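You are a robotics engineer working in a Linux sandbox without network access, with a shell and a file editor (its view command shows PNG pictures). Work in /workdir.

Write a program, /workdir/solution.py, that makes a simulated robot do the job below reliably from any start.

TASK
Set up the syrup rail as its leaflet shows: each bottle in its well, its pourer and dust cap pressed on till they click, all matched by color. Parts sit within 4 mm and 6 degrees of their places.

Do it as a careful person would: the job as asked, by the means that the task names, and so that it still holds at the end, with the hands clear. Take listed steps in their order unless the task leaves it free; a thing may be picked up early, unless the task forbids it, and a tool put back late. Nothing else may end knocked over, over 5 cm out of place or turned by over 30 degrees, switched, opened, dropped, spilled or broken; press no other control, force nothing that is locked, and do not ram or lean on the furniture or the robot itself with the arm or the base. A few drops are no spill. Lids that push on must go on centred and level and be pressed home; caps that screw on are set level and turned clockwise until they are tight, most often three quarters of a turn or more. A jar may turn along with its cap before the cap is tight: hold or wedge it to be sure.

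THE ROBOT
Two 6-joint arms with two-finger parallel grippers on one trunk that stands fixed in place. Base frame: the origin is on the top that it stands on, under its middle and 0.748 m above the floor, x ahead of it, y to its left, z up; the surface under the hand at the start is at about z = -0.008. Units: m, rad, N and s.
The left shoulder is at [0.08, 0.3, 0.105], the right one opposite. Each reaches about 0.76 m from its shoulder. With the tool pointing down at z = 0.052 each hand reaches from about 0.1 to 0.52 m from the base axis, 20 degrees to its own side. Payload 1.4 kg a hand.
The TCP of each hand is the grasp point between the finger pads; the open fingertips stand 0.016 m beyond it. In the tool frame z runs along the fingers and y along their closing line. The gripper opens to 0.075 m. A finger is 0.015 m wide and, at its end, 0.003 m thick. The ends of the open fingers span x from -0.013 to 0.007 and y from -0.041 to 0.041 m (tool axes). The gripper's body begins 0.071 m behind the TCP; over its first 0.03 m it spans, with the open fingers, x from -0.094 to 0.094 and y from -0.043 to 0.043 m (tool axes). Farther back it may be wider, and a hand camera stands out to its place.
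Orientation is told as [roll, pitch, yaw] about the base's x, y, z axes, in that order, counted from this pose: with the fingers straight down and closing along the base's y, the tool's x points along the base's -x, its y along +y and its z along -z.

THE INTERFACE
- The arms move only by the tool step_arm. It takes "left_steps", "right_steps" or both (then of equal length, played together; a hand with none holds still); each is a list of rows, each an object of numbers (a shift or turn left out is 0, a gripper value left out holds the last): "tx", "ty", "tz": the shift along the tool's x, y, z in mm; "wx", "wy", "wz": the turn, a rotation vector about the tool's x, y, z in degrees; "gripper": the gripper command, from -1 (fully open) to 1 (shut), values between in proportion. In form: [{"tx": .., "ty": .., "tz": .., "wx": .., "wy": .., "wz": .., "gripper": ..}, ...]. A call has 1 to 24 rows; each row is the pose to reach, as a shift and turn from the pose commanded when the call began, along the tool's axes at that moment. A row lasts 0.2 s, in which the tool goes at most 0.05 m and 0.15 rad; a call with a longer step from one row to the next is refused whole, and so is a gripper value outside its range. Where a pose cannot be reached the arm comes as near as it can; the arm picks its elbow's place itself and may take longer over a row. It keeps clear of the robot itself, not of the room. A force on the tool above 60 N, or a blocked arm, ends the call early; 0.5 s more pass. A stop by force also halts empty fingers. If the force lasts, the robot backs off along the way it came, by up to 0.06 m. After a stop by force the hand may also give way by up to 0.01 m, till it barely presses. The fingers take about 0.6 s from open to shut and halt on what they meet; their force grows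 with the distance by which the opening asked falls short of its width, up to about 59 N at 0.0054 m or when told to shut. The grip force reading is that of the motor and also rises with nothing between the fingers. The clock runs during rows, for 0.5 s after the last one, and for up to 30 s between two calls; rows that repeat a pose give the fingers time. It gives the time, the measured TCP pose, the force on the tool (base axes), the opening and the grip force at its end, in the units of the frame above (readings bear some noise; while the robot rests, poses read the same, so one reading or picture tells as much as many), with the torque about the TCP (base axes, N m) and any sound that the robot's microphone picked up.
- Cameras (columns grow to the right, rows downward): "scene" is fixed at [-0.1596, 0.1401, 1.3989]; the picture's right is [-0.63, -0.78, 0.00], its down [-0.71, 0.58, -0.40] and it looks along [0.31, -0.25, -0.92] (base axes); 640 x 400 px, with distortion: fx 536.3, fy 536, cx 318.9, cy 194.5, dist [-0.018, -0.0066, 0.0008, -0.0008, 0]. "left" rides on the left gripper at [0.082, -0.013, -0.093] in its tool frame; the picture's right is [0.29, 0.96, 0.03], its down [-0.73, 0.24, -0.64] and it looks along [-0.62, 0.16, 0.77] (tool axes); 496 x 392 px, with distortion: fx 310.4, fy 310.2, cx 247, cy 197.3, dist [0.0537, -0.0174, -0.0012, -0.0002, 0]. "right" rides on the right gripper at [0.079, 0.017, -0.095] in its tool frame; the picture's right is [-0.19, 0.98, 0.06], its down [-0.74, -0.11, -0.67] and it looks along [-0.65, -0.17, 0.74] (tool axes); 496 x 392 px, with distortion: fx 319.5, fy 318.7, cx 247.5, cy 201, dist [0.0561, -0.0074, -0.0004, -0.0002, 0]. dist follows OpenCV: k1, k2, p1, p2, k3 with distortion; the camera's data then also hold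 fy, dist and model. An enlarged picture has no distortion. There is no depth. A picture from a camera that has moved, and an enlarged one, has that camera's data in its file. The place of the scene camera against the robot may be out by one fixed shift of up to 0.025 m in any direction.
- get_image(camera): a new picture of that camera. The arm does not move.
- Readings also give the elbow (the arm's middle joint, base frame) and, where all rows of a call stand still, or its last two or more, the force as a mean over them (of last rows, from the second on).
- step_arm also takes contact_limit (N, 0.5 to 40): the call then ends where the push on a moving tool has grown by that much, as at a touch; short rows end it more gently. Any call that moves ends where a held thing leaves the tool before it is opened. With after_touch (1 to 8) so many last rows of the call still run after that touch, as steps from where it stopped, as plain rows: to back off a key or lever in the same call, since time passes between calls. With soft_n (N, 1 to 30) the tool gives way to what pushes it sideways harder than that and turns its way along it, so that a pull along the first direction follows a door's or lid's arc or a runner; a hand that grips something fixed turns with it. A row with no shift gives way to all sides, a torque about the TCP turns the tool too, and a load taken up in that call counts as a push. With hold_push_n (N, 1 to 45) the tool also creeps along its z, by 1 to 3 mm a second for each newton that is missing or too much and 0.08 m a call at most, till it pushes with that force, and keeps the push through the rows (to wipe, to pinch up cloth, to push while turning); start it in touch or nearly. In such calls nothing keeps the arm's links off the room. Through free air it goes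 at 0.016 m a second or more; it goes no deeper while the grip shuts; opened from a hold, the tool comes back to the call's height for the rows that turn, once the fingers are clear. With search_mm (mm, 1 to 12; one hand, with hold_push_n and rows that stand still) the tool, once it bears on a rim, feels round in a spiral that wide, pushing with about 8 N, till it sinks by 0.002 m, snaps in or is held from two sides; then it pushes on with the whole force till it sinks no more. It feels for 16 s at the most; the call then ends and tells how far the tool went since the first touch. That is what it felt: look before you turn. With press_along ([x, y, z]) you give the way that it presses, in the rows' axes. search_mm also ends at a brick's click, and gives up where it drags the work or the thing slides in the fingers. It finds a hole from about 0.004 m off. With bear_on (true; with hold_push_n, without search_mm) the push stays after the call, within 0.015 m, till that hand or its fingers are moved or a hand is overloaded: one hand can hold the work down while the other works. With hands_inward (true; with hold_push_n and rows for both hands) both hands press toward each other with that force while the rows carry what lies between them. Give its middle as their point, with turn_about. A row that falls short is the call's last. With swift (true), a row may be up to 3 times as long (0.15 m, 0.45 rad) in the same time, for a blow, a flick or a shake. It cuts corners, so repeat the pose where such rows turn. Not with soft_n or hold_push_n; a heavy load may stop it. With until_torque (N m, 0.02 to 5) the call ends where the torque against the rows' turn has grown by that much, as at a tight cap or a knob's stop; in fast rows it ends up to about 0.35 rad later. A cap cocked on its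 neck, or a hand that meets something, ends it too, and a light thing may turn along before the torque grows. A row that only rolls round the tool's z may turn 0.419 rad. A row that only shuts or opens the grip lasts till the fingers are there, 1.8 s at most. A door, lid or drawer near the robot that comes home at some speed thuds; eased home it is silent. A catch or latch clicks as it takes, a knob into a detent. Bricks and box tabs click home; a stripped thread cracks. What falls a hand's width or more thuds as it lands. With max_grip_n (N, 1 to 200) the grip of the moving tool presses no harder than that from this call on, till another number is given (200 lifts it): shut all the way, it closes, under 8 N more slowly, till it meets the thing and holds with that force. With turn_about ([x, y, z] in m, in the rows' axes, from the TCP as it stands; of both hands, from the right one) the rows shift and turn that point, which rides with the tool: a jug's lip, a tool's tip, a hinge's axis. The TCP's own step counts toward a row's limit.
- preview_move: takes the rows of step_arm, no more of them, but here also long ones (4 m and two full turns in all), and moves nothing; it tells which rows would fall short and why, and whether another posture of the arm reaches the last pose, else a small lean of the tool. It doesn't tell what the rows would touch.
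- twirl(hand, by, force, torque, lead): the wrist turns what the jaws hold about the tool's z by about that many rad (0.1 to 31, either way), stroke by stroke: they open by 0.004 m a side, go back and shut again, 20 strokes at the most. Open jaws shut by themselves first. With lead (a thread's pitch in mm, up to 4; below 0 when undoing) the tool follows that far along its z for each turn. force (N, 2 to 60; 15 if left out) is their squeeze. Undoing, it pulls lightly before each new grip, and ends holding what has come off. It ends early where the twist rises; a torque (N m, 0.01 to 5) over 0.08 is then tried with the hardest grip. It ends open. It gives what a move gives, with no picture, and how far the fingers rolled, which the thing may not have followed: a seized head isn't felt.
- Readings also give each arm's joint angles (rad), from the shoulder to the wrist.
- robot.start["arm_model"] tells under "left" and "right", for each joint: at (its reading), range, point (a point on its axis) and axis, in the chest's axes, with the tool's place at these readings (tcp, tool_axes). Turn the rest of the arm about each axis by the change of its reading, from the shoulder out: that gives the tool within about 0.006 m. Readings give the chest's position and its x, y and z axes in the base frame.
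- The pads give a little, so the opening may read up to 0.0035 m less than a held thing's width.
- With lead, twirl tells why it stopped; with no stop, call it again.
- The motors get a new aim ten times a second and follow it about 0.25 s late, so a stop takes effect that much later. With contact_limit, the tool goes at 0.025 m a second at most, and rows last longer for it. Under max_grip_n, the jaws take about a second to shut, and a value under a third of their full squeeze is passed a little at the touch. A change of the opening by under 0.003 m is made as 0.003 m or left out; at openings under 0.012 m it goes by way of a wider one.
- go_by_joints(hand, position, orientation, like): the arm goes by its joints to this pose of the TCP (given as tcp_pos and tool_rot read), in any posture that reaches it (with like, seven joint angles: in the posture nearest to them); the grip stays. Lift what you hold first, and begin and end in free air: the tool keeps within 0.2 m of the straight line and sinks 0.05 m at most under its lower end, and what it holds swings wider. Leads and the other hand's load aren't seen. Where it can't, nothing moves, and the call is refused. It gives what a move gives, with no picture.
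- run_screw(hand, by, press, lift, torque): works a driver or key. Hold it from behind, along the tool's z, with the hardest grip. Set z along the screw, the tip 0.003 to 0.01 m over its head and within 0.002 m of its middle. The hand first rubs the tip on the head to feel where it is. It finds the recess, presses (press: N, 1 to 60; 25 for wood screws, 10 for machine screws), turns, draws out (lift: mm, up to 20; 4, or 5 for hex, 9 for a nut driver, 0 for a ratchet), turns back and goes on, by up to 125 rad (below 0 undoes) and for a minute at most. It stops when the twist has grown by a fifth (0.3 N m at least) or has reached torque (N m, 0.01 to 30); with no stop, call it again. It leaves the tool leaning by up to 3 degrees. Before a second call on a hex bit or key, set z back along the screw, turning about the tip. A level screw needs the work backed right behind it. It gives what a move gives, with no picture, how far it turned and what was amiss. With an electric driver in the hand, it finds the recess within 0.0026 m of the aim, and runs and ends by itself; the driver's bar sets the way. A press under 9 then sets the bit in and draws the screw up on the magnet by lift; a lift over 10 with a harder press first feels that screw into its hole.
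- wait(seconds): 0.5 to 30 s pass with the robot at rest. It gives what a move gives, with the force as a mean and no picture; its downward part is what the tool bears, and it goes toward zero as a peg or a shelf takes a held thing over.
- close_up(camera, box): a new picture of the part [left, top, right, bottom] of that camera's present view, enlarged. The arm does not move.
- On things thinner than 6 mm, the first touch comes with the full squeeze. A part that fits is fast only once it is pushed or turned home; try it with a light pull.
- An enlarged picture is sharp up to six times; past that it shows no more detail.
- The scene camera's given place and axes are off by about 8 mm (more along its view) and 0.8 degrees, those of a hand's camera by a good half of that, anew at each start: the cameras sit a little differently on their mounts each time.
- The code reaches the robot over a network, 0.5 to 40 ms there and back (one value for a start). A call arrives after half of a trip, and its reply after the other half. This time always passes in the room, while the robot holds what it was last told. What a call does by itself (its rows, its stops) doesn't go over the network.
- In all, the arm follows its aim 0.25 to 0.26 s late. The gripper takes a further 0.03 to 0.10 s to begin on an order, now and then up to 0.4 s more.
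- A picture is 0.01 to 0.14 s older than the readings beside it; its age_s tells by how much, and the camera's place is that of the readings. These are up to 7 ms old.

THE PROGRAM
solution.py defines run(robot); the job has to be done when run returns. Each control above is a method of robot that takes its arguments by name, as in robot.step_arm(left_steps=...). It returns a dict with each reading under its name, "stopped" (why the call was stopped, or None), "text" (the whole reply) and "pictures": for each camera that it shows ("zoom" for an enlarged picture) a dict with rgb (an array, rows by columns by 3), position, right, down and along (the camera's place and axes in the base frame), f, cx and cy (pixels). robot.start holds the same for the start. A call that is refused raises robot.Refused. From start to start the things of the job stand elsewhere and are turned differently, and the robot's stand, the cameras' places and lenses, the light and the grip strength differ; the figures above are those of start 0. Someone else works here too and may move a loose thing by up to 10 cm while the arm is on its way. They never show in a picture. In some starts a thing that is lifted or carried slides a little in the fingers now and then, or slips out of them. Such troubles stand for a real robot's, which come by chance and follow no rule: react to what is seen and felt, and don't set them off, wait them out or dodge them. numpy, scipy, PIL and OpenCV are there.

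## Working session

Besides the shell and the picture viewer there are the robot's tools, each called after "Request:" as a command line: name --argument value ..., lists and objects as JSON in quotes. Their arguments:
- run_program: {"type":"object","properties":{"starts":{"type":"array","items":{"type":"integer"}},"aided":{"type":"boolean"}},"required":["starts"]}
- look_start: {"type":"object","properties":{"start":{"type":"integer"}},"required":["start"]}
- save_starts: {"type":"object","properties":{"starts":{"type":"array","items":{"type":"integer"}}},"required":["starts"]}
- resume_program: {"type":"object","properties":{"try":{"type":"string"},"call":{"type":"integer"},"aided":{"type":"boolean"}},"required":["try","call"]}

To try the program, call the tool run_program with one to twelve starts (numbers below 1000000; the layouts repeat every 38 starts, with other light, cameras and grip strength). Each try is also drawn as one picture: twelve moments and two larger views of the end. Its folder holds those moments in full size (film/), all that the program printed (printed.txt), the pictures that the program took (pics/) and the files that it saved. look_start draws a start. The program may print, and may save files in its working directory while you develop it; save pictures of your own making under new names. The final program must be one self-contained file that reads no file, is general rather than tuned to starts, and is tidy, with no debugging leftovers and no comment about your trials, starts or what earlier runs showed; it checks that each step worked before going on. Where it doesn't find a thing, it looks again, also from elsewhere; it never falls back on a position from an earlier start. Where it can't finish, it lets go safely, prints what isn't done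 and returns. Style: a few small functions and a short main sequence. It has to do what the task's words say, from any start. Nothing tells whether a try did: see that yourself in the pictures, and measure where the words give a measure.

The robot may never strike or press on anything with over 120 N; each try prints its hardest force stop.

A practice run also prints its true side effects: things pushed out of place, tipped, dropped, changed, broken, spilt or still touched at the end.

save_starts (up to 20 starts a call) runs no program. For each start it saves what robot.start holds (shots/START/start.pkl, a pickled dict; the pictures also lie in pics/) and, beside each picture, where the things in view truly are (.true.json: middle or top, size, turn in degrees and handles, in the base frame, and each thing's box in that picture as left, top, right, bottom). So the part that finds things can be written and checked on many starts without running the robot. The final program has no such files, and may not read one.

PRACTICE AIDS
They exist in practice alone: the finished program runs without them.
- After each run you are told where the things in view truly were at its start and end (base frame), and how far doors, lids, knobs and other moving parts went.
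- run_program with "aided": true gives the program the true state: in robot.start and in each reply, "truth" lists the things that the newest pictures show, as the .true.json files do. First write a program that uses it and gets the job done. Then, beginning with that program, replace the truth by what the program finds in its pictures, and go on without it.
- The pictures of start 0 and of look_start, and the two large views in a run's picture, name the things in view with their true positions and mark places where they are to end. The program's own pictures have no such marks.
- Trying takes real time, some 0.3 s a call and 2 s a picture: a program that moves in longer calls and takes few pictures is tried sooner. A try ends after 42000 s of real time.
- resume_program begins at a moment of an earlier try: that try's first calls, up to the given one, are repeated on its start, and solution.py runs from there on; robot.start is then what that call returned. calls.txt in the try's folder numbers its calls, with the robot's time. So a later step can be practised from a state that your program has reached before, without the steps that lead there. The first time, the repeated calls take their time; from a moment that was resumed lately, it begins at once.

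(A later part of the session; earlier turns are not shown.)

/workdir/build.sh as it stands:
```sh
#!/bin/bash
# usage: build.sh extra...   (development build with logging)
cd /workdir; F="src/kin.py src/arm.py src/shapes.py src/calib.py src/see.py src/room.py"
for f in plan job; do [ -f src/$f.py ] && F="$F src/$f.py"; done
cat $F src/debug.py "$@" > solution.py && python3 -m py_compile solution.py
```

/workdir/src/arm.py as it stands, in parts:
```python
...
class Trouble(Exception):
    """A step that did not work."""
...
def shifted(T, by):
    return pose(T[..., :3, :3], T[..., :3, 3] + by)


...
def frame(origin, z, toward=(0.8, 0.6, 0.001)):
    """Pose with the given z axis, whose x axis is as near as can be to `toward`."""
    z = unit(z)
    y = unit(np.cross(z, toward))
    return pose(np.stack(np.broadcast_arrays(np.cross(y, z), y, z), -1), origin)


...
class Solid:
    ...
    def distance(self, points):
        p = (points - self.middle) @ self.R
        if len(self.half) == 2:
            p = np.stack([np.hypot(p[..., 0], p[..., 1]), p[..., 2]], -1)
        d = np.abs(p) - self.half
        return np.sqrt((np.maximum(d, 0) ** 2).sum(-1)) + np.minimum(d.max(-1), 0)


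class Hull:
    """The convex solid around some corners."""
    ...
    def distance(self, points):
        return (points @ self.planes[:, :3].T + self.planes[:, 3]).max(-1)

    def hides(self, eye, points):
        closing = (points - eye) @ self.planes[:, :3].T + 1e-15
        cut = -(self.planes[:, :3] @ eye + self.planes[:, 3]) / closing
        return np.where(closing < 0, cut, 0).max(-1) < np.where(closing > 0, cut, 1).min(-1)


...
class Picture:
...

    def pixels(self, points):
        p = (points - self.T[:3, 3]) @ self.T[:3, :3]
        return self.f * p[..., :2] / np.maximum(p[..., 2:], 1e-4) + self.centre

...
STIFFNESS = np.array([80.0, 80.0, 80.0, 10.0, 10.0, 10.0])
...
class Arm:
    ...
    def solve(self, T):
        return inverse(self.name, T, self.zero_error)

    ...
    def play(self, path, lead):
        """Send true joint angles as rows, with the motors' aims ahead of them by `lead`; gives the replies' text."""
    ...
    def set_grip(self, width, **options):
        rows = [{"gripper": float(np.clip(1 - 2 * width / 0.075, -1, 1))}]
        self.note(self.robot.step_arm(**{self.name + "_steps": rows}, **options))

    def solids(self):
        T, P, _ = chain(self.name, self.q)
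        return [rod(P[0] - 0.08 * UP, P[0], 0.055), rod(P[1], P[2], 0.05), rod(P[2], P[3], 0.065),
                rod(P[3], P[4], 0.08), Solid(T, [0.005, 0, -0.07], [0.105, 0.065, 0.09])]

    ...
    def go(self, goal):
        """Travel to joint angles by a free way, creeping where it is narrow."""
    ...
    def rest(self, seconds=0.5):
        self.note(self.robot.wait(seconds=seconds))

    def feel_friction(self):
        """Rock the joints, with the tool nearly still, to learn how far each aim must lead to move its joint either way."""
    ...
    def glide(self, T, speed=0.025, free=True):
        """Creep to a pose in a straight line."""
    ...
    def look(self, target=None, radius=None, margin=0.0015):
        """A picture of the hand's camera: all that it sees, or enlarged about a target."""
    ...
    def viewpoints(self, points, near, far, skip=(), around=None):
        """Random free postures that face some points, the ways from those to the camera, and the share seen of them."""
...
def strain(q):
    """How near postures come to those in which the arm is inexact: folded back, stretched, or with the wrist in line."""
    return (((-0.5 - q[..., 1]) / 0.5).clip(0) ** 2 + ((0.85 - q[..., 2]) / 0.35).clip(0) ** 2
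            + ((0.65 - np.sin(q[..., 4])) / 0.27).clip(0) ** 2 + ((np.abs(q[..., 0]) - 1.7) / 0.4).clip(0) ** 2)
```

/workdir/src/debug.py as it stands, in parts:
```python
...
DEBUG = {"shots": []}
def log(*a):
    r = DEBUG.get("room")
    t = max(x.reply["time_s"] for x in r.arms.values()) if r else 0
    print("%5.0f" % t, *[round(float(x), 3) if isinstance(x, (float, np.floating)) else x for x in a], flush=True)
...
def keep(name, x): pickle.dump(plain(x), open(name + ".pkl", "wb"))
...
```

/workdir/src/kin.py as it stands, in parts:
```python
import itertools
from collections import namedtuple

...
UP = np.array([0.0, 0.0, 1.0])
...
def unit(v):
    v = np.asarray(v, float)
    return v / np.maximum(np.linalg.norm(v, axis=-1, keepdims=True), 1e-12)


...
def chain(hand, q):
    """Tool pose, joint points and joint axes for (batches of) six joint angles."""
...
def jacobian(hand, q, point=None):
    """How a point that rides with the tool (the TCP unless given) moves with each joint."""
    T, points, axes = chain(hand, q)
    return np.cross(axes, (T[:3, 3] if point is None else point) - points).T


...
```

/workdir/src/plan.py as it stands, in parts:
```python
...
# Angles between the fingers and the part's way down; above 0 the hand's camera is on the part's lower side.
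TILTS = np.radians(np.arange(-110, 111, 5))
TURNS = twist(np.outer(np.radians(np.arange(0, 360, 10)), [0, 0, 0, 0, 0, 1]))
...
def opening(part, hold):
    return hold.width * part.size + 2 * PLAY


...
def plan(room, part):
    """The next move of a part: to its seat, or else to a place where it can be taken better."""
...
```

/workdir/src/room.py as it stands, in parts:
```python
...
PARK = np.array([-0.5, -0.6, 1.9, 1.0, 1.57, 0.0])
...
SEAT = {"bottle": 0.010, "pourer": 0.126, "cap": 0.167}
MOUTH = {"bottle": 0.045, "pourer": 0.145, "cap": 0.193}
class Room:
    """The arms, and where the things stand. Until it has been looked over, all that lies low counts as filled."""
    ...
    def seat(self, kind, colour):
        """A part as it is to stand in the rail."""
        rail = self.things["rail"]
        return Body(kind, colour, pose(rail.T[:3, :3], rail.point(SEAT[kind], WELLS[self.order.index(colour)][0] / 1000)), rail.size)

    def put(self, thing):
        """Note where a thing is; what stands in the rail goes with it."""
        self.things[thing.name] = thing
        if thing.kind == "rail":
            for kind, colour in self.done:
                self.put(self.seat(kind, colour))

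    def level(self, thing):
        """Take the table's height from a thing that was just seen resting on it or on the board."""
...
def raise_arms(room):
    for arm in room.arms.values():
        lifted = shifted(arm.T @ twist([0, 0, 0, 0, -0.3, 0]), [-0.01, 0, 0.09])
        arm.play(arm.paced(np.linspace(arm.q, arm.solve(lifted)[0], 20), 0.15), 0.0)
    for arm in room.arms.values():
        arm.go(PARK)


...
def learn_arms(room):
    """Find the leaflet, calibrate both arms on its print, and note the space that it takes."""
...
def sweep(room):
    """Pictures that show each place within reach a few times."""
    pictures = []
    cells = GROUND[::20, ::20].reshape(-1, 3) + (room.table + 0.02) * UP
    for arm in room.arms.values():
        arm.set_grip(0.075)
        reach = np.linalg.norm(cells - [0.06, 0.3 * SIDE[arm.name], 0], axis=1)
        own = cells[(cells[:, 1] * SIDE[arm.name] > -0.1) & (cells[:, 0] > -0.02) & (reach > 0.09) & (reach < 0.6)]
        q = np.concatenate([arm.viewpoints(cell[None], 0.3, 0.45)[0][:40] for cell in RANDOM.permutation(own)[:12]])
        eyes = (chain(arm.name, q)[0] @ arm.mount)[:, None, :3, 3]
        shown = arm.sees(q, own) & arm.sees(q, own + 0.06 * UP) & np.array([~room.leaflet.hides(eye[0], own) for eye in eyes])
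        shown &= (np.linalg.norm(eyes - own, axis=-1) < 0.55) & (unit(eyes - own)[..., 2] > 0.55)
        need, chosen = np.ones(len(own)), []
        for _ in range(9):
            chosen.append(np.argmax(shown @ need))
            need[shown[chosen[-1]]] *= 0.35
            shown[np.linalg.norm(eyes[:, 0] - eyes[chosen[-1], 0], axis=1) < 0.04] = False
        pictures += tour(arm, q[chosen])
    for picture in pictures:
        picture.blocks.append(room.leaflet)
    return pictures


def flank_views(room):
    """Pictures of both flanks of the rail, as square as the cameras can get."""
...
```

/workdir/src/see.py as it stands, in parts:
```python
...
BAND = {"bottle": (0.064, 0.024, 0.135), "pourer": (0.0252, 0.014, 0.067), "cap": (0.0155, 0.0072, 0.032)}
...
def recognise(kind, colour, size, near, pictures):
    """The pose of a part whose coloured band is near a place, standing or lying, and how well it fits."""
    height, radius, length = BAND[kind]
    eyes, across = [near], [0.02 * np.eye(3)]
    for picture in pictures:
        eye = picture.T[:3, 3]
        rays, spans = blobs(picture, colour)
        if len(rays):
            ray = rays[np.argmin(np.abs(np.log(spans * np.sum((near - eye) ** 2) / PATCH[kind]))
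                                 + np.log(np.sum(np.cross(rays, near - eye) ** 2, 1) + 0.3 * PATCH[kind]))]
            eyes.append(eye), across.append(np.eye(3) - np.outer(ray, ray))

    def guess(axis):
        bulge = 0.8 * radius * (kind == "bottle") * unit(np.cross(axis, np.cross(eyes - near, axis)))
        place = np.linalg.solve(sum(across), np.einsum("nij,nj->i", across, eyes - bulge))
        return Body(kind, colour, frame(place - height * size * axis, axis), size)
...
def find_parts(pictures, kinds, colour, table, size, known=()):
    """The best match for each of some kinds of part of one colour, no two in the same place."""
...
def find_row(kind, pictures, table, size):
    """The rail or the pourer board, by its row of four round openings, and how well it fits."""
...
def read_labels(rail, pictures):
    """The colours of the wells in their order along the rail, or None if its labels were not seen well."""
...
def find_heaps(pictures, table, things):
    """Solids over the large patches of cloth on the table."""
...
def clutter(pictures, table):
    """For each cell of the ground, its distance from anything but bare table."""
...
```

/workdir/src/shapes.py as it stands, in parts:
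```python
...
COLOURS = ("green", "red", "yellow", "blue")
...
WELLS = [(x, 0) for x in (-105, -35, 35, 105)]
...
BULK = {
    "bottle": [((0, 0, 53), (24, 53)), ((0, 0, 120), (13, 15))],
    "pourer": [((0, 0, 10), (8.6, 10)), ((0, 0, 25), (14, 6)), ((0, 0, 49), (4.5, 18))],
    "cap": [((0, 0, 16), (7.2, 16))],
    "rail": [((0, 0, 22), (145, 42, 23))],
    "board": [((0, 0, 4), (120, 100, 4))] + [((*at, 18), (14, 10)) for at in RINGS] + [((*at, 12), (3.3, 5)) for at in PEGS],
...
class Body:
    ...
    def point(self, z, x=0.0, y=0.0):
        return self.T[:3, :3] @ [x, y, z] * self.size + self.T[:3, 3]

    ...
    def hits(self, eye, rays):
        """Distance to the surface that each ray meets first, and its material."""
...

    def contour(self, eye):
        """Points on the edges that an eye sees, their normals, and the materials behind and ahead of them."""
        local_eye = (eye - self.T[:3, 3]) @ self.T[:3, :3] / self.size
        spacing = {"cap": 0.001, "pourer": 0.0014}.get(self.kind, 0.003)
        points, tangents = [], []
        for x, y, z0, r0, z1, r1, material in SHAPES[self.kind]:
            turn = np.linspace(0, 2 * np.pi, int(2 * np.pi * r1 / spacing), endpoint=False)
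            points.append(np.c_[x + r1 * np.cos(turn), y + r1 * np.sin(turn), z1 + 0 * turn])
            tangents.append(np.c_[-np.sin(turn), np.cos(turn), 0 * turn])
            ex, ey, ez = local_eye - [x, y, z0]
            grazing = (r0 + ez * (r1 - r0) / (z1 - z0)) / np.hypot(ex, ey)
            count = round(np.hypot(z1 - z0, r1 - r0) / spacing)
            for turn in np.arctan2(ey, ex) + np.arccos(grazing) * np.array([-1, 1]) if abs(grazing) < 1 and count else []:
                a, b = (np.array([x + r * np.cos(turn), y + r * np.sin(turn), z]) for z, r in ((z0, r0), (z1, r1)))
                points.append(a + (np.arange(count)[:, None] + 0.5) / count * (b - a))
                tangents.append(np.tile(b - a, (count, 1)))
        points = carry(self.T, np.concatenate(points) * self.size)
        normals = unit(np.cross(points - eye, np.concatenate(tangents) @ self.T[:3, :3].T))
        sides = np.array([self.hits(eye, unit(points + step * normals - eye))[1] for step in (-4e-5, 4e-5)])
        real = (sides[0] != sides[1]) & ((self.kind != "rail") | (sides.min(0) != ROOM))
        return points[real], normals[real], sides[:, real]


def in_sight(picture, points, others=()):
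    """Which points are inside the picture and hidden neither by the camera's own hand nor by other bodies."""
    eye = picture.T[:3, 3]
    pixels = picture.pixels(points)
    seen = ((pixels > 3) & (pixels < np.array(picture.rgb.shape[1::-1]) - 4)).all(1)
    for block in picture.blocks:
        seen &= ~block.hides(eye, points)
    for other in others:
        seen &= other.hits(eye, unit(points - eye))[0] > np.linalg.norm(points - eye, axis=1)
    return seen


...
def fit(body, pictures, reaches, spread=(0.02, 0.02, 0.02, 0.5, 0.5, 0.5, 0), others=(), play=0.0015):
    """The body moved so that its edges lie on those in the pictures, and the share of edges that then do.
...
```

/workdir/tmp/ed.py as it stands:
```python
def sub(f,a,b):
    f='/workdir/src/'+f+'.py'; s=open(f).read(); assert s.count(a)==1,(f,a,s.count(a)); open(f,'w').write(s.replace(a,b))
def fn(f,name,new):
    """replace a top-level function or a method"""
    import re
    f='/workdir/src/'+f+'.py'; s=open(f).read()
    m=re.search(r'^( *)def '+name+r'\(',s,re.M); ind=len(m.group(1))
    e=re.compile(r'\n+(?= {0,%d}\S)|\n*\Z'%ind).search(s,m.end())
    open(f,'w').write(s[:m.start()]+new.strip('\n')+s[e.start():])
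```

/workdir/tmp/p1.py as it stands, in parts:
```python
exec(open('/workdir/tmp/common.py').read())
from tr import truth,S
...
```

```bash
cd /workdir && python3 - <<'E'
import sys; sys.path.insert(0,'tmp')
from ed import *
sub('plan',"np.arange(-110, 111, 5)","np.arange(-120, 141, 5)")
sub('room',"for _ in range(9):","for _ in range(10):")
fn('room','survey','''
def loose_parts(room, pictures, colours):
    """The parts of some colours that the pictures show outside the rail."""
    rail = room.things["rail"]
    block = Hull([rail.point(z, x, y) for x in (-0.15, 0.15) for y in (-0.045, 0.045) for z in (-0.01, 0.045)])
    pictures = [picture.without(block) for picture in pictures]
    placed = [room.seat(*part) for part in room.done]
    return [part for colour in colours for part in
            find_parts(pictures, [kind for kind in BAND if (kind, colour) not in room.done], colour, room.table, rail.size, placed)]


def find_rail(room, pictures):
    """Note the rail and the order of its colours; later on it is known by the bottles that stand in it, too."""
    known = room.things.get("rail")
    rail, score = find_row("rail", pictures, room.table, known.size if known else 1.0)
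    log("rail", score, rail and (rail.T[:3, 3], rail.size))
    bottles = [bottle for kind, colour in room.done if kind == "bottle"
               for bottle in find_parts(pictures, [kind], colour, room.table, known.size) if bottle.T[2, 2] > 0.9]
    if len(bottles) < 2 and score < 0.3 - 0.1 * len(bottles):
        raise Trouble("the rail was not found")
    if not known:
        room.put(rail)
        room.table = rail.T[2, 3]
        room.order = read_labels(rail, pictures) or read_labels(rail, pictures + flank_views(room))
        if not room.order:
            del room.things["rail"]
            raise Trouble("the rail's labels could not be read")
    elif bottles:
        x = np.array([WELLS[room.order.index(bottle.colour)][0] for bottle in bottles]) * known.size / 1000
        feet = np.array([bottle.point(0.064) for bottle in bottles]) * [1, 1, 0] + known.T[2, 3] * UP
        along = unit((x - x.mean()) @ feet if len(x) > 1 else rail.T[:3, 0] * x[0] * ((feet[0] - rail.T[:3, 3]) @ rail.T[:3, 0]))
        room.put(known.at(frame(feet.mean(0) - x.mean() * along, UP, along)))
    else:
        room.put(known.at(frame(rail.T[:3, 3], UP, rail.T[:3, 0] * (rail.T[:3, 0] @ known.T[:3, 0]))))


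def survey(room):
    """Look the table over, again if anything is missing, and note the rail, the board, the loose parts and the cloth."""
    room.surveyed, pictures = False, []
    for sweeps_left in (2, 1, 0):
        pictures += sweep(room)
        DEBUG["sweep"] = pictures
        try:
            find_rail(room, pictures)
        except Trouble:
            if sweeps_left:
                continue
            raise
        parts = loose_parts(room, pictures, COLOURS)
        log("found", *[f"{p.colour[0]}{p.kind[0]}{p.score:.2f}" for p in parts])
        if len(parts) + len(room.done) == len(BAND) * len(COLOURS):
            break
    rail = room.things["rail"]
    board, score = find_row("board", pictures, rail.T[2, 3], rail.size)
    room.things, room.table = {}, rail.T[2, 3]
    for thing in [rail] + [board] * int(score > 0.2) + parts:
        room.put(thing)
    room.heaps = find_heaps(pictures, room.table, [t for t in room.things.values() if t.colour == "green"])
    room.bare, room.surveyed = clutter(pictures, room.table), True
''')
sub('room','''    for picture in pictures:
        picture.blocks.append(room.leaflet)
    return pictures
''','''    return [picture.without(room.leaflet) for picture in pictures]
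''')
sub('arm','''    def pixels(self, points):''','''    def without(self, block):
        """The same picture, less what a block covers."""
        masked = copy.copy(self)
        masked.blocks = self.blocks + [block]
        return masked

    def pixels(self, points):''')
sub('kin',"import itertools\n","import copy\nimport itertools\n")
sub('shapes','''    def solids(self):''','''    def span(self, low, high):
        """A few points round a part between two heights."""
        radius = max(half[0] for _, half in BULK[self.kind]) / 1000
        return np.array([self.point(z, x * radius, y * radius) for z in np.linspace(low, high, 3)
                         for x, y in ((1, 0), (0, 1), (-1, 0), (0, -1))])

    def solids(self):''')
E
cat > src/job.py <<'E'


# ---------------------------------------------------------------- looking closely

class Lost(Trouble):
    """A thing is not where it was last seen."""


def two_views(arm, points, near, skip, around=None):
    """Two postures, some way apart, from which the camera sees some points well; the second is the nearer to `around`."""
    q, ways, share = arm.viewpoints(points, near, 1.8 * near, skip, around)
    merit = 4 * share + unit(ways)[:, 2].clip(0, 0.8) - strain(q) - np.linalg.norm(ways, axis=1) / near
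    second = np.argmax(merit - (0 if around is None else 2 * np.linalg.norm(q - around, axis=1)))
    apart = np.arccos((unit(ways) @ unit(ways[second])).clip(-1, 1))
    return q[[np.argmax(merit - ((apart - 0.7) / 0.3) ** 2 - 0.6 * np.linalg.norm(q - q[second], axis=1)), second]]


def inspect(room, arm, name):
    """Look closely at a loose part and at what lies around it; follow it if it has been moved."""
    for _ in range(3):
        part, close, wide = room.things[name], [], []
        height, _, length = BAND[part.kind]
        for q in two_views(arm, part.span(-0.015, length + 0.015), 0.14 + 0.5 * length, (name,)):
            arm.go(q)
            arm.rest(0.8)
            close.append(arm.look(part.point(length / 2), 0.6 * length + 0.02))
            wide.append(arm.look(margin=0.004).without(room.leaflet))
        found, score = recognise(part.kind, part.colour, part.size, part.point(height), close)
        show("inspect", close, part, found, score)
        if score > 0.1 and np.linalg.norm(found.point(height) - part.point(height)) < 0.025:
            room.put(found)
            refit_neighbours(room, found, wide)
            room.level(found)
            return
        moved = [other for other in loose_parts(room, wide, [part.colour]) if other.name == name]
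        if not moved:
            break
        room.put(moved[0])
    raise Lost(f"the {name} is not where it was")


def refit_neighbours(room, part, pictures):
    """Note anew where the things stand that are close to a part."""
    middle = part.point(BAND[part.kind][0])
    for thing in list(room.things.values()):
        if thing is part or (thing.kind, thing.colour) in room.done or min(s.distance(middle) for s in thing.solids()) > 0.1:
            continue
        if thing.kind == "board":
            found, score = fit(thing, pictures, (0.008, 0.006, 0.004, 0.002, 0.002), (0.01, 0.01, 0.005, 0, 0, 0.03, 0))
        elif thing.kind in BAND and all(in_sight(p, thing.span(0, BAND[thing.kind][2])).mean() > 0.7 for p in pictures):
            found, score = recognise(thing.kind, thing.colour, thing.size, thing.point(BAND[thing.kind][0]), pictures)
        else:
            continue
        if score > 0.15:
            room.put(found)


def see_held(arm):
    """Note how the part sits between the fingers."""
    part = arm.held.at(arm.T @ arm.held.T)
    length = BAND[part.kind][2]
    picture = arm.look(part.point(length / 2), 0.55 * length + 0.008)
    found, score = fit(part, [picture], REACHES[part.kind], (0.0005, 0.004, 0.008, 0.2, 0.02, 0, 0))
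    show("held", [picture], part, found, score)
    if score < 0.2:
        raise Trouble(f"the {part.name} does not sit well in the fingers")
    arm.held = found.at(arm.mount @ np.linalg.inv(picture.T) @ found.T)


# ---------------------------------------------------------------- taking a part and setting it down

REACHES = {"bottle": (0.008, 0.006, 0.004, 0.002, 0.0015, 0.001), "pourer": (0.006, 0.004, 0.003, 0.002, 0.001, 0.0008),
           "cap": (0.005, 0.004, 0.003, 0.0015, 0.001, 0.0007)}
SQUEEZE = {"bottle": 200, "pourer": 200, "cap": 30}


def back_off(T, by):
    return shifted(T, -by * T[:3, 2])


def nudge(arm, T):
    """Glide to a pose, and again while the readings tell that the tool is off."""
    for _ in range(4):
        arm.glide(T)
        if np.linalg.norm(arm.T[:3, 3] - T[:3, 3]) < 0.0007:
            break


def pick(room, move, part):
    """Close in on a part by sight, grip it and lift it."""
    arm, grip, length = move.arm, np.linalg.inv(move.start) @ part.T, BAND[part.kind][2]
    arm.set_grip(opening(part, move.hold))
    arm.go(arm.solve(back_off(move.start, STAND_OFF[part.kind]))[0])
    arm.feel_friction()
    for share in (0.5, 0):
        picture = arm.look(part.point(length / 2), 0.55 * length + 0.012)
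        found, score = fit(part, [picture], REACHES[part.kind], (0.003, 0.003, 0.003, 0.03, 0.03, 0, 0))
        show("hover", [picture], part, found, score)
        if score < 0.25:
            raise Trouble(f"the {part.name} is not under the hand")
        part = found
        arm.glide(back_off(part.T @ np.linalg.inv(grip), share * STAND_OFF[part.kind]), free=share > 0)
    log("at grip", (np.linalg.inv(arm.T) @ part.T @ np.linalg.inv(grip))[:3, 3] * 1000)
    arm.set_grip(0, max_grip_n=SQUEEZE[part.kind])
    log("width", arm.width * 1000, move.hold.width * part.size * 1000, arm.reply[arm.name + "_finger_force"])
    if not -0.005 < arm.width - move.hold.width * part.size < 0.002:
        arm.set_grip(opening(part, move.hold))
        arm.glide(back_off(arm.T, STAND_OFF[part.kind]))
        raise Trouble(f"the fingers missed the {part.name}")
    held = np.linalg.inv(arm.T) @ room.things.pop(part.name).at(part.T).T
    arm.held = part.at(frame(held[:3, 3] * [1, 0, 1], held[:3, 2] * [1, 0, 1], [0, 1, 0]))
    arm.glide(shifted(arm.T, 0.04 * UP), free=False)
    see_held(arm)


def bringing(arm, goal, like):
    """The tool's pose, turned as nearly as can be like another, that has the held part at a goal."""
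    return frame(goal.T[:3, 3], goal.T[:3, 2], like[:3, :3] @ arm.held.T[:3, 0]) @ np.linalg.inv(arm.held.T)


def let_go(room, arm):
    """Open the fingers a little and draw them off the part."""
    part, arm.held = arm.held.at(arm.T @ arm.held.T), None
    room.put(part)
    arm.set_grip(arm.width + 2 * PLAY + 0.002)
    arm.glide(back_off(arm.T, STAND_OFF[part.kind]), 0.04, free=False)


def set_down(room, arm, goal, like):
    """Lower the held part until it rests on the table, and let go."""
    T = bringing(arm, goal, like)
    arm.go(arm.solve(shifted(T, 0.035 * UP))[0])
    arm.feel_friction()
    for height in np.arange(0.004, -0.02, -0.005):
        arm.glide(shifted(T, height * UP), free=False)
        if arm.T[2, 3] - T[2, 3] - height > 0.0035:
            break
    log("set down", height, (arm.T[2, 3] - T[2, 3]) * 1000)
    let_go(room, arm)


# ---------------------------------------------------------------- seating a part

BELOW = {"pourer": "bottle", "cap": "pourer"}
TRIES = [(0, 0)] + [(r * np.cos(a), r * np.sin(a)) for r, n in ((0.003, 6), (0.0058, 10)) for a in np.arange(n) * 2 * np.pi / n]


def see_rail(room, arm, colour, around):
    """Look at the place in the rail where the held part is to go, and note where the rail is now."""
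    rail, bottle = room.things["rail"], room.seat("bottle", colour)
    placed, pictures = [room.seat(*part) for part in room.done], []
    empty = ("bottle", colour) not in room.done
    points = bottle.span(0.03, 0.045) if empty else bottle.span(0.06, 0.15)
    for q in two_views(arm, points, 0.19, ("rail", bottle.name, f"{colour} pourer"), around):
        arm.go(q)
        arm.rest(0.8)
        held = arm.held.at(arm.T @ arm.held.T)
        pictures.append(arm.look(points.mean(0), 0.09).without(held))
    if empty:
        found, score = fit(rail, pictures, REACHES["bottle"], (0.01, 0.01, 0.005, 0, 0, 0.03, 0), placed)
        show("rail", pictures, rail, found, score)
    else:
        seen, score = fit(bottle, pictures, REACHES["bottle"], (0.01, 0.01, 0.005, 0, 0, 0, 0), [p for p in placed if p.name != bottle.name])
        show("stack", pictures, bottle, seen, score)
        found = rail.at(shifted(rail.T, seen.T[:3, 3] - bottle.T[:3, 3]))
    if score < 0.2:
        raise Lost("the rail is not where it was")
    room.put(found)


def aim(room, arm, seat, like):
    """The tool's pose that has the held part home, from a look at it and at the part that is to take it."""
    see_held(arm)
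    if seat.kind in BELOW:
        below = room.seat(BELOW[seat.kind], seat.colour)
        picture = arm.look(seat.point(0.01), 0.045).without(arm.held.at(arm.T @ arm.held.T))
        found, score = fit(below, [picture], REACHES["pourer"], (0.004, 0.004, 0.004, 0.01, 0.01, 0, 0))
        show("aim", [picture], below, found, score)
        if score < 0.15:
            raise Lost(f"the {below.name} is not under the {seat.kind}")
        mouth = MOUTH[seat.kind] - SEAT[below.kind]
        room.put(room.things["rail"].at(shifted(room.things["rail"].T, found.point(mouth) - below.point(mouth))))
    return bringing(arm, room.seat(seat.kind, seat.colour), like)


def press(arm, force, sway=0.0):
    """Push the held part straight down, swaying the push sideways, and ease off again; gives the replies' text."""
    q, turns = arm.q, np.arange(8) * np.pi / 2.5
    J = jacobian(arm.name, q, (arm.T @ arm.held.T)[:3, 3]).T / STIFFNESS[:, None]
    forces = np.r_[np.linspace(0, -force * UP, 6), -force * UP + sway * np.c_[np.cos(turns), np.sin(turns), 0 * turns]]
    text = arm.play(np.tile(q, (len(forces), 1)), arm.drag.mean(0) + forces @ J.T)
    log("  pressed", force, arm.reply[arm.name + "_force"], (arm.T[:3, 3] - chain(arm.name, q)[0][:3, 3]) * 1000)
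    return text + arm.play(np.tile(arm.q, (6, 1)), np.linspace(arm.command - arm.reading, arm.drag.mean(0), 6))


def enter(arm, home, depth):
    """Lower the held part into its opening; where it lands on the rim, try round about."""
    toward = frame(UP, UP, home[:3, 2] - home[:3, 0])[:3, :2]
    for offset in TRIES:
        nudge(arm, shifted(home, toward @ offset + (depth + 0.005) * UP))
        log("  above", np.array(offset) * 1000, (arm.T[:3, 3] - home[:3, 3] - depth * UP) * 1000, gap(arm))
        arm.glide(shifted(home, toward @ offset + (depth - 0.016) * UP), free=False)
        log("  down", (arm.T[:3, 3] - home[:3, 3] - depth * UP) * 1000, gap(arm))
        if arm.T[2, 3] - home[2, 3] > depth - 0.007:
            press(arm, 3.0, 2.5)
            log("  swayed", (arm.T[:3, 3] - home[:3, 3] - depth * UP) * 1000, gap(arm))
        if arm.T[2, 3] - home[2, 3] < depth - 0.007:
            return
    raise Trouble(f"the {arm.held.name} does not go in")


def seat_part(room, arm, like):
    """Bring the held part over its seat, put it in and press it home."""
    kind, colour = arm.held.kind, arm.held.colour
    depth = (MOUTH[kind] - SEAT[kind]) * arm.held.size
    over = lambda: arm.solve(shifted(bringing(arm, room.seat(kind, colour), like), (depth + 0.016) * UP))[0]
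    see_rail(room, arm, colour, over())
    arm.go(over())
    arm.feel_friction()
    for _ in range(2):
        home = aim(room, arm, room.seat(kind, colour), like)
        nudge(arm, shifted(home, (depth + 0.007) * UP))
    enter(arm, home, depth)
    arm.glide(shifted(arm.T, (home[2, 3] - arm.T[2, 3] - 0.004) * UP), free=False)
    log("  lowered", (arm.T[:3, 3] - home[:3, 3]) * 1000, gap(arm))
    for force in (5, 8, 11, 14, 17, 20, 23) if kind in BELOW else (3,):
        text = press(arm, force, 1.5)
        log("  after", (arm.T[:3, 3] - home[:3, 3]) * 1000, gap(arm))
        if "click" in text:
            break
    let_go(room, arm)
    room.done.add((kind, colour))
    room.put(room.things["rail"])


# ---------------------------------------------------------------- the job

def work_with(room, arm):
    """Have the other arm out of the way."""
    for other in room.arms.values():
        if other is not arm and np.abs(other.q - PARK).max() > 0.15:
            other.go(PARK)


def advance(room, name):
    """Make the next move of a part."""
    arm = plan(room, room.things[name]).arm
    work_with(room, arm)
    inspect(room, arm, name)
    part = room.things[name]
    move = plan(room, part)
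    log_move(move, part)
    if move.cost == np.inf:
        raise Trouble(f"the {name} cannot be reached")
    work_with(room, move.arm)
    try:
        pick(room, move, part)
        if move.goal:
            set_down(room, move.arm, move.goal, move.end)
        else:
            seat_part(room, move.arm, move.end)
    finally:
        if move.arm.held and move.arm.width > 0.004:
            move.arm.glide(shifted(move.arm.T, 0.02 * UP), free=False)
            set_down(room, move.arm, part, move.start)
        move.arm.held = None


def install(room, kind):
    """Seat all four parts of a kind, each time trying the one that has given the least trouble."""
    troubles = dict.fromkeys(COLOURS, 0.0)
    while troubles:
        colour = min(troubles, key=troubles.get)
        try:
            if not room.surveyed or f"{colour} {kind}" not in room.things:
                survey(room)
            if f"{colour} {kind}" not in room.things:
                raise Trouble(f"the {colour} {kind} was not found")
            advance(room, f"{colour} {kind}")
        except Trouble as trouble:
            log("TROUBLE", trouble)
            room.surveyed &= not isinstance(trouble, Lost)
            troubles[colour] += 1
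        troubles[colour] += 0.01
        if (kind, colour) in room.done:
            del troubles[colour]
        elif troubles[colour] > 2:
            raise Trouble(f"the {colour} {kind} could not be seated")


def run(robot):
    room = DEBUG["room"] = Room(robot)
    try:
        raise_arms(room)
        learn_arms(room)
        for kind in BAND:
            install(room, kind)
    except Trouble as trouble:
        print("Not finished:", trouble)
    work_with(room, None)
    finish(room)
E
python3 - <<'E'
import sys; sys.path.insert(0,'/workdir/tmp')
from ed import *
sub('shapes','''    def contour(self, eye):''','''    def hides(self, eye, points):
        return self.hits(eye, unit(points - eye))[0] < np.linalg.norm(points - eye, axis=1)

    def contour(self, eye):''')
sub('shapes','''    for block in picture.blocks:
        seen &= ~block.hides(eye, points)
    for other in others:
        seen &= other.hits(eye, unit(points - eye))[0] > np.linalg.norm(points - eye, axis=1)
''','''    for block in [*picture.blocks, *others]:
        seen &= ~block.hides(eye, points)
''')
E
cat >> src/debug.py <<'E'
TRUTH = {}
NAMES = {'mint': 'green', 'grenadine': 'red', 'honey': 'yellow', 'curacao': 'blue'}
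def short(n):
    w = n.split()
    return {"syrup rail": "rail", "pourer board": "board"}.get(n) or NAMES.get(w[0], w[0]) + " " + w[-1]
class Spy:
    def __init__(s, robot): s.r = robot; s.n = 0
    def __getattr__(s, k):
        f = getattr(s.r, k)
        if not callable(f) or isinstance(f, type): return f
        def call(**a):
            r = f(**a); s.n += 1
            for t in r.get("truth") or []: TRUTH[short(t["name"])] = t
            for line in r["text"].splitlines():
                if any(w in line.lower() for w in ("click", "thud", "sound", "heard", "crack")): log("   SOUND", line[:150])
            return r
        return call
_init = Room.__init__
def _spy_init(self, robot): DEBUG["spy"] = Spy(robot); _init(self, DEBUG["spy"])
Room.__init__ = _spy_init
def middle_of(b): return b.point(BAND[b.kind][2] / 2 if b.kind in BAND else 0.0225)
def show(tag, pictures, before, found, score):
    if "spy" not in DEBUG: return
    n = DEBUG["spy"].n; t = TRUTH.get(found.name)
    log(f"[{n}]", tag, found.name, "%.2f" % score, "moved", ((middle_of(found) - middle_of(before)) * 1000).round(1), "%.1f°" % np.degrees(np.arccos(min(1, before.T[:3, 2] @ found.T[:3, 2]))),
        *(("err", ((middle_of(found) - t["centre"]) * 1000).round(1)) if t else ()))
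    keep(f"s{n:04d}_{tag}", dict(pictures=pictures, before=before, found=found, score=score, truth=dict(TRUTH)))
def gap(arm):
    if not TRUTH: return ""
    arm.robot.get_image(camera=arm.name)
    h = arm.held; room = DEBUG["room"]; t = TRUTH[h.name]
    if h.kind == "bottle":
        r = TRUTH["rail"]; a = np.radians(r["yaw"])
        at = np.array(r["centre"]) + h.size * (np.array([np.cos(a), np.sin(a), 0]) * WELLS[COLOURS.index(h.colour)][0] / 1000 - 0.0225 * UP)
    else:
        k = BELOW[h.kind]; at = TRUTH[f"{h.colour} {k}"]["centre"] - (SEAT[k] + BAND[k][2] / 2) * h.size * UP
    d = (t["centre"] - at - (SEAT[h.kind] + BAND[h.kind][2] / 2) * h.size * UP) * 1000
    return f"true(fwd,left,up) {(d @ frame(UP, UP, arm.T[:3, 2] - arm.T[:3, 0])[:3, :3]).round(1)} tilt {t['tilt']}"
def log_move(move, part):
    G = np.linalg.inv(move.start) @ part.T; n = DEBUG["spy"].n
    log(f"[{n}] MOVE", part.name, move.arm.name, "cost %.1f" % move.cost, "tilt %.0f" % np.degrees(np.arctan2(-G[0, 2], -G[2, 2])), move.hold[:3:2], "up" if part.T[2, 2] > .8 else "lying", "-> " + (str(move.goal.T[:3, 3]) if move.goal else "seat"))
    keep(f"room{n:04d}", DEBUG["room"])
    if DEBUG.get("sweep"): keep(f"sweep{n:04d}", DEBUG.pop("sweep"))
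def finish(room):
    if DEBUG.get("sweep"): keep("sweep9999", DEBUG.pop("sweep")); keep("room9999", room)
    log("END done", len(room.done), "calls", DEBUG["spy"].n, "cpu", time.process_time()); print(" " * 3000)
E
./build.sh && echo ok
```

```text
ok
```

Request:
run_program --starts '[22,2]' --aided true

```text
start 22: the program ran to its end; ended at 1508 s after 1078 calls; force stops 0; side effects: none; picture: runs/019_start22/film.png
truly, at the start (base frame, m): syrup rail middle [0.352, -0.057, 0.021], turned -79.0 degrees; mint bottle middle [0.264, 0.285, 0.074], turned 88.0 degrees; grenadine bottle middle [0.361, 0.179, 0.074], turned 53.0 degrees; honey bottle middle [0.26, 0.183, 0.074], turned -30.0 degrees; curacao bottle middle [0.342, 0.424, 0.02], turned 4.0 degrees; green pourer middle [0.489, -0.407, 0.02], turned 119.0 degrees; green dust cap middle [0.342, -0.369, 0.013], turned -156.0 degrees; red pourer middle [0.467, -0.233, 0.012], turned 9.0 degrees; red dust cap middle [0.315, -0.52, 0.009], turned -82.0 degrees; yellow pourer middle [0.493, -0.491, 0.02], turned -69.0 degrees; yellow dust cap middle [0.309, -0.318, 0.013], turned 136.0 degrees; blue pourer middle [0.452, -0.348, 0.041], turned 103.0 degrees; blue dust cap middle [0.333, -0.432, 0.013], turned 60.0 degrees; folded green t-shirt middle [0.238, -0.723, 0.026]; folded green t-shirt middle [0.244, -0.716, 0.007]; syrup bottle board middle [0.313, 0.232, 0.006], turned -92.0 degrees
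truly, at the end (base frame, m): syrup rail middle [0.352, -0.057, 0.021], turned -79.0 degrees; mint bottle middle [0.333, 0.047, 0.078], turned 153.0 degrees; grenadine bottle middle [0.347, -0.021, 0.078], turned -37.0 degrees; honey bottle middle [0.359, -0.093, 0.078], turned -109.0 degrees; curacao bottle middle [0.373, -0.162, 0.078], turned -158.0 degrees; green pourer middle [0.333, 0.047, 0.162], turned -102.0 degrees; red pourer middle [0.347, -0.021, 0.162], turned 169.0 degrees; red dust cap middle [0.315, -0.52, 0.009], turned -83.0 degrees; yellow pourer middle [0.219, -0.51, 0.012], turned -98.0 degrees; blue pourer middle [0.373, -0.162, 0.162], turned 88.0 degrees; pourer board middle [0.404, -0.38, 0.012], turned -87.0 degrees; syrup bottle board middle [0.313, 0.232, 0.006], turned -92.0 degrees; folded green t-shirt middle [0.238, -0.723, 0.026]; folded green t-shirt middle [0.244, -0.716, 0.007]

start 2: the program crashed; ended at 593 s after 448 calls; force stops 0; side effects: none; picture: runs/019_start2/film.png
truly, at the start (base frame, m): syrup rail middle [0.301, 0.08, 0.022], turned -68.0 degrees; mint bottle middle [0.37, 0.301, 0.067], turned -156.0 degrees; grenadine bottle middle [0.177, 0.413, 0.075], turned 61.0 degrees; honey bottle middle [0.323, 0.399, 0.075], turned 127.0 degrees; curacao bottle middle [0.195, 0.338, 0.075], turned 78.0 degrees; green pourer middle [0.343, -0.294, 0.021], turned 2.0 degrees; green dust cap middle [0.279, -0.209, 0.014], turned -21.0 degrees; red pourer middle [0.384, -0.2, 0.041], turned -131.0 degrees; red dust cap middle [0.261, -0.395, 0.01], turned -29.0 degrees; yellow pourer middle [0.483, -0.293, 0.013], turned -147.0 degrees; yellow dust cap middle [0.296, -0.153, 0.014],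 turned -163.0 degrees; blue pourer middle [0.365, -0.165, 0.042], turned 52.0 degrees; blue dust cap middle [0.245, -0.267, 0.014], turned -79.0 degrees; pourer board middle [0.324, -0.257, 0.013], turned -84.0 degrees; syrup bottle board middle [0.259, 0.369, 0.007], turned -110.0 degrees; syrup rail leaflet middle [0.565, 0.109, 0.13], turned -85.0 degrees
truly, at the end (base frame, m): syrup rail middle [0.301, 0.08, 0.022], turned -68.0 degrees; mint bottle middle [0.261, 0.176, 0.079], turned -140.0 degrees; grenadine bottle middle [0.289, 0.114, 0.079], turned -106.0 degrees; honey bottle middle [0.315, 0.048, 0.079], turned 83.0 degrees; curacao bottle middle [0.195, 0.338, 0.075], turned 78.0 degrees; green pourer middle [0.343, -0.294, 0.021], turned 2.0 degrees; green dust cap middle [0.279, -0.209, 0.014], turned -21.0 degrees; red dust cap middle [0.261, -0.395, 0.01], turned -29.0 degrees; yellow pourer middle [0.483, -0.293, 0.013], turned -147.0 degrees; yellow dust cap middle [0.296, -0.153, 0.014], turned -163.0 degrees; blue pourer middle [0.365, -0.165, 0.042], turned 52.0 degrees; blue dust cap middle [0.245, -0.267, 0.014], turned -79.0 degrees; syrup bottle board middle [0.259, 0.369, 0.007], turned -110.0 degrees; folded green t-shirt middle [0.177, -0.624, 0.027]; pourer board middle [0.324, -0.257, 0.013], turned -84.0 degrees; syrup rail leaflet middle [0.565, 0.109, 0.13], turned -85.0 degrees
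0.4 -1.  -0.1] 0.0° err [-1.6 11.4  1.1]
  532 [402] held yellow bottle 0.40 moved [-0.3 -0.1 -0.3] 0.1° err [-0.4 11.5  0.2]
  538 [407] held yellow bottle 0.40 moved [-0.1 -0.1  0.2] 0.1° err [-0.4 11.2  0.3]
  546   above [0 0] [-0.226 -1.131  4.997] true(fwd,left,up) [ 0.5 -0.5 40.2] tilt 0
  548   down [ -1.128   0.16  -16.805] true(fwd,left,up) [-0.9 -0.6 18.2] tilt 0
  550   lowered [-0.801  0.286  1.386] true(fwd,left,up) [-0.9 -0.6  2.2] tilt 0
  554   pressed 3 [0.5, -0.8, 2.6] [ 2.295 -0.7   -0.111]
  555   after [ 0.299 -0.145  1.595] true(fwd,left,up) [0.3 0.9 2.2] tilt 0
  571 [433] inspect blue bottle 0.32 moved [-0.9 -0.1 -1.7] 0.4° err [-14.8   5.7   0.7]
  571 [433] MOVE blue bottle left cost 1.3 tilt 15 (0.084, 0.01) up -> seat
  573 TROUBLE the left arm has no free way
  584 [443] inspect blue bottle 0.38 moved [ 0.9  0.4 -0.1] 0.1° err [-13.9   6.1   0.6]
  584 [443] MOVE blue bottle left cost 1.3 tilt 15 (0.084, 0.01) up -> seat
Traceback (most recent call last):
  File "solution.py", line 1596, in run
    install(room, kind)
    ~~~~~~~^^^^^^^^^^^^
  File "solution.py", line 1578, in install
    advance(room, f"{colour} {kind}")
    ~~~~~~~^^^^^^^^^^^^^^^^^^^^^^^^^^
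  File "solution.py", line 1556, in advance
    pick(room, move, part)
    ~~~~^^^^^^^^^^^^^^^^^^
  File "solution.py", line 1392, in pick
    arm.go(arm.solve(back_off(move.start, STAND_OFF[part.kind]))[0])
    ~~~~~~^^^^^^^^^^^^^^^^^^^^^^^^^^^^^^^^^^^^^^^^^^^^^^^^^^^^^^^^^^
  File "solution.py", line 390, in go
    self.creep(self.paced(q[last:], 0.05), free=False)
    ~~~~~~~~~~^^^^^^^^^^^^^^^^^^^^^^^^^^^^^^^^^^^^^^^^
  File "solution.py", line 412, in creep
    text = self.play(np.r_[path, path[[-1, -1]]], np.r_[lead[:1], lead, lead[[-1, -1]]])
  File "solution.py", line 291, in play
    self.note(self.robot.step_arm(**{self.name + "_steps": rows}, swift=True))
              ~~~~~~~~~~~~~~~~~~~^^^^^^^^^^^^^^^^^^^^^^^^^^^^^^^^^^^^^^^^^^^^
  File "solution.py", line 1638, in call
    r = f(**a); s.n += 1
Refused: row 1 steps farther than a row can; nothing moved
```

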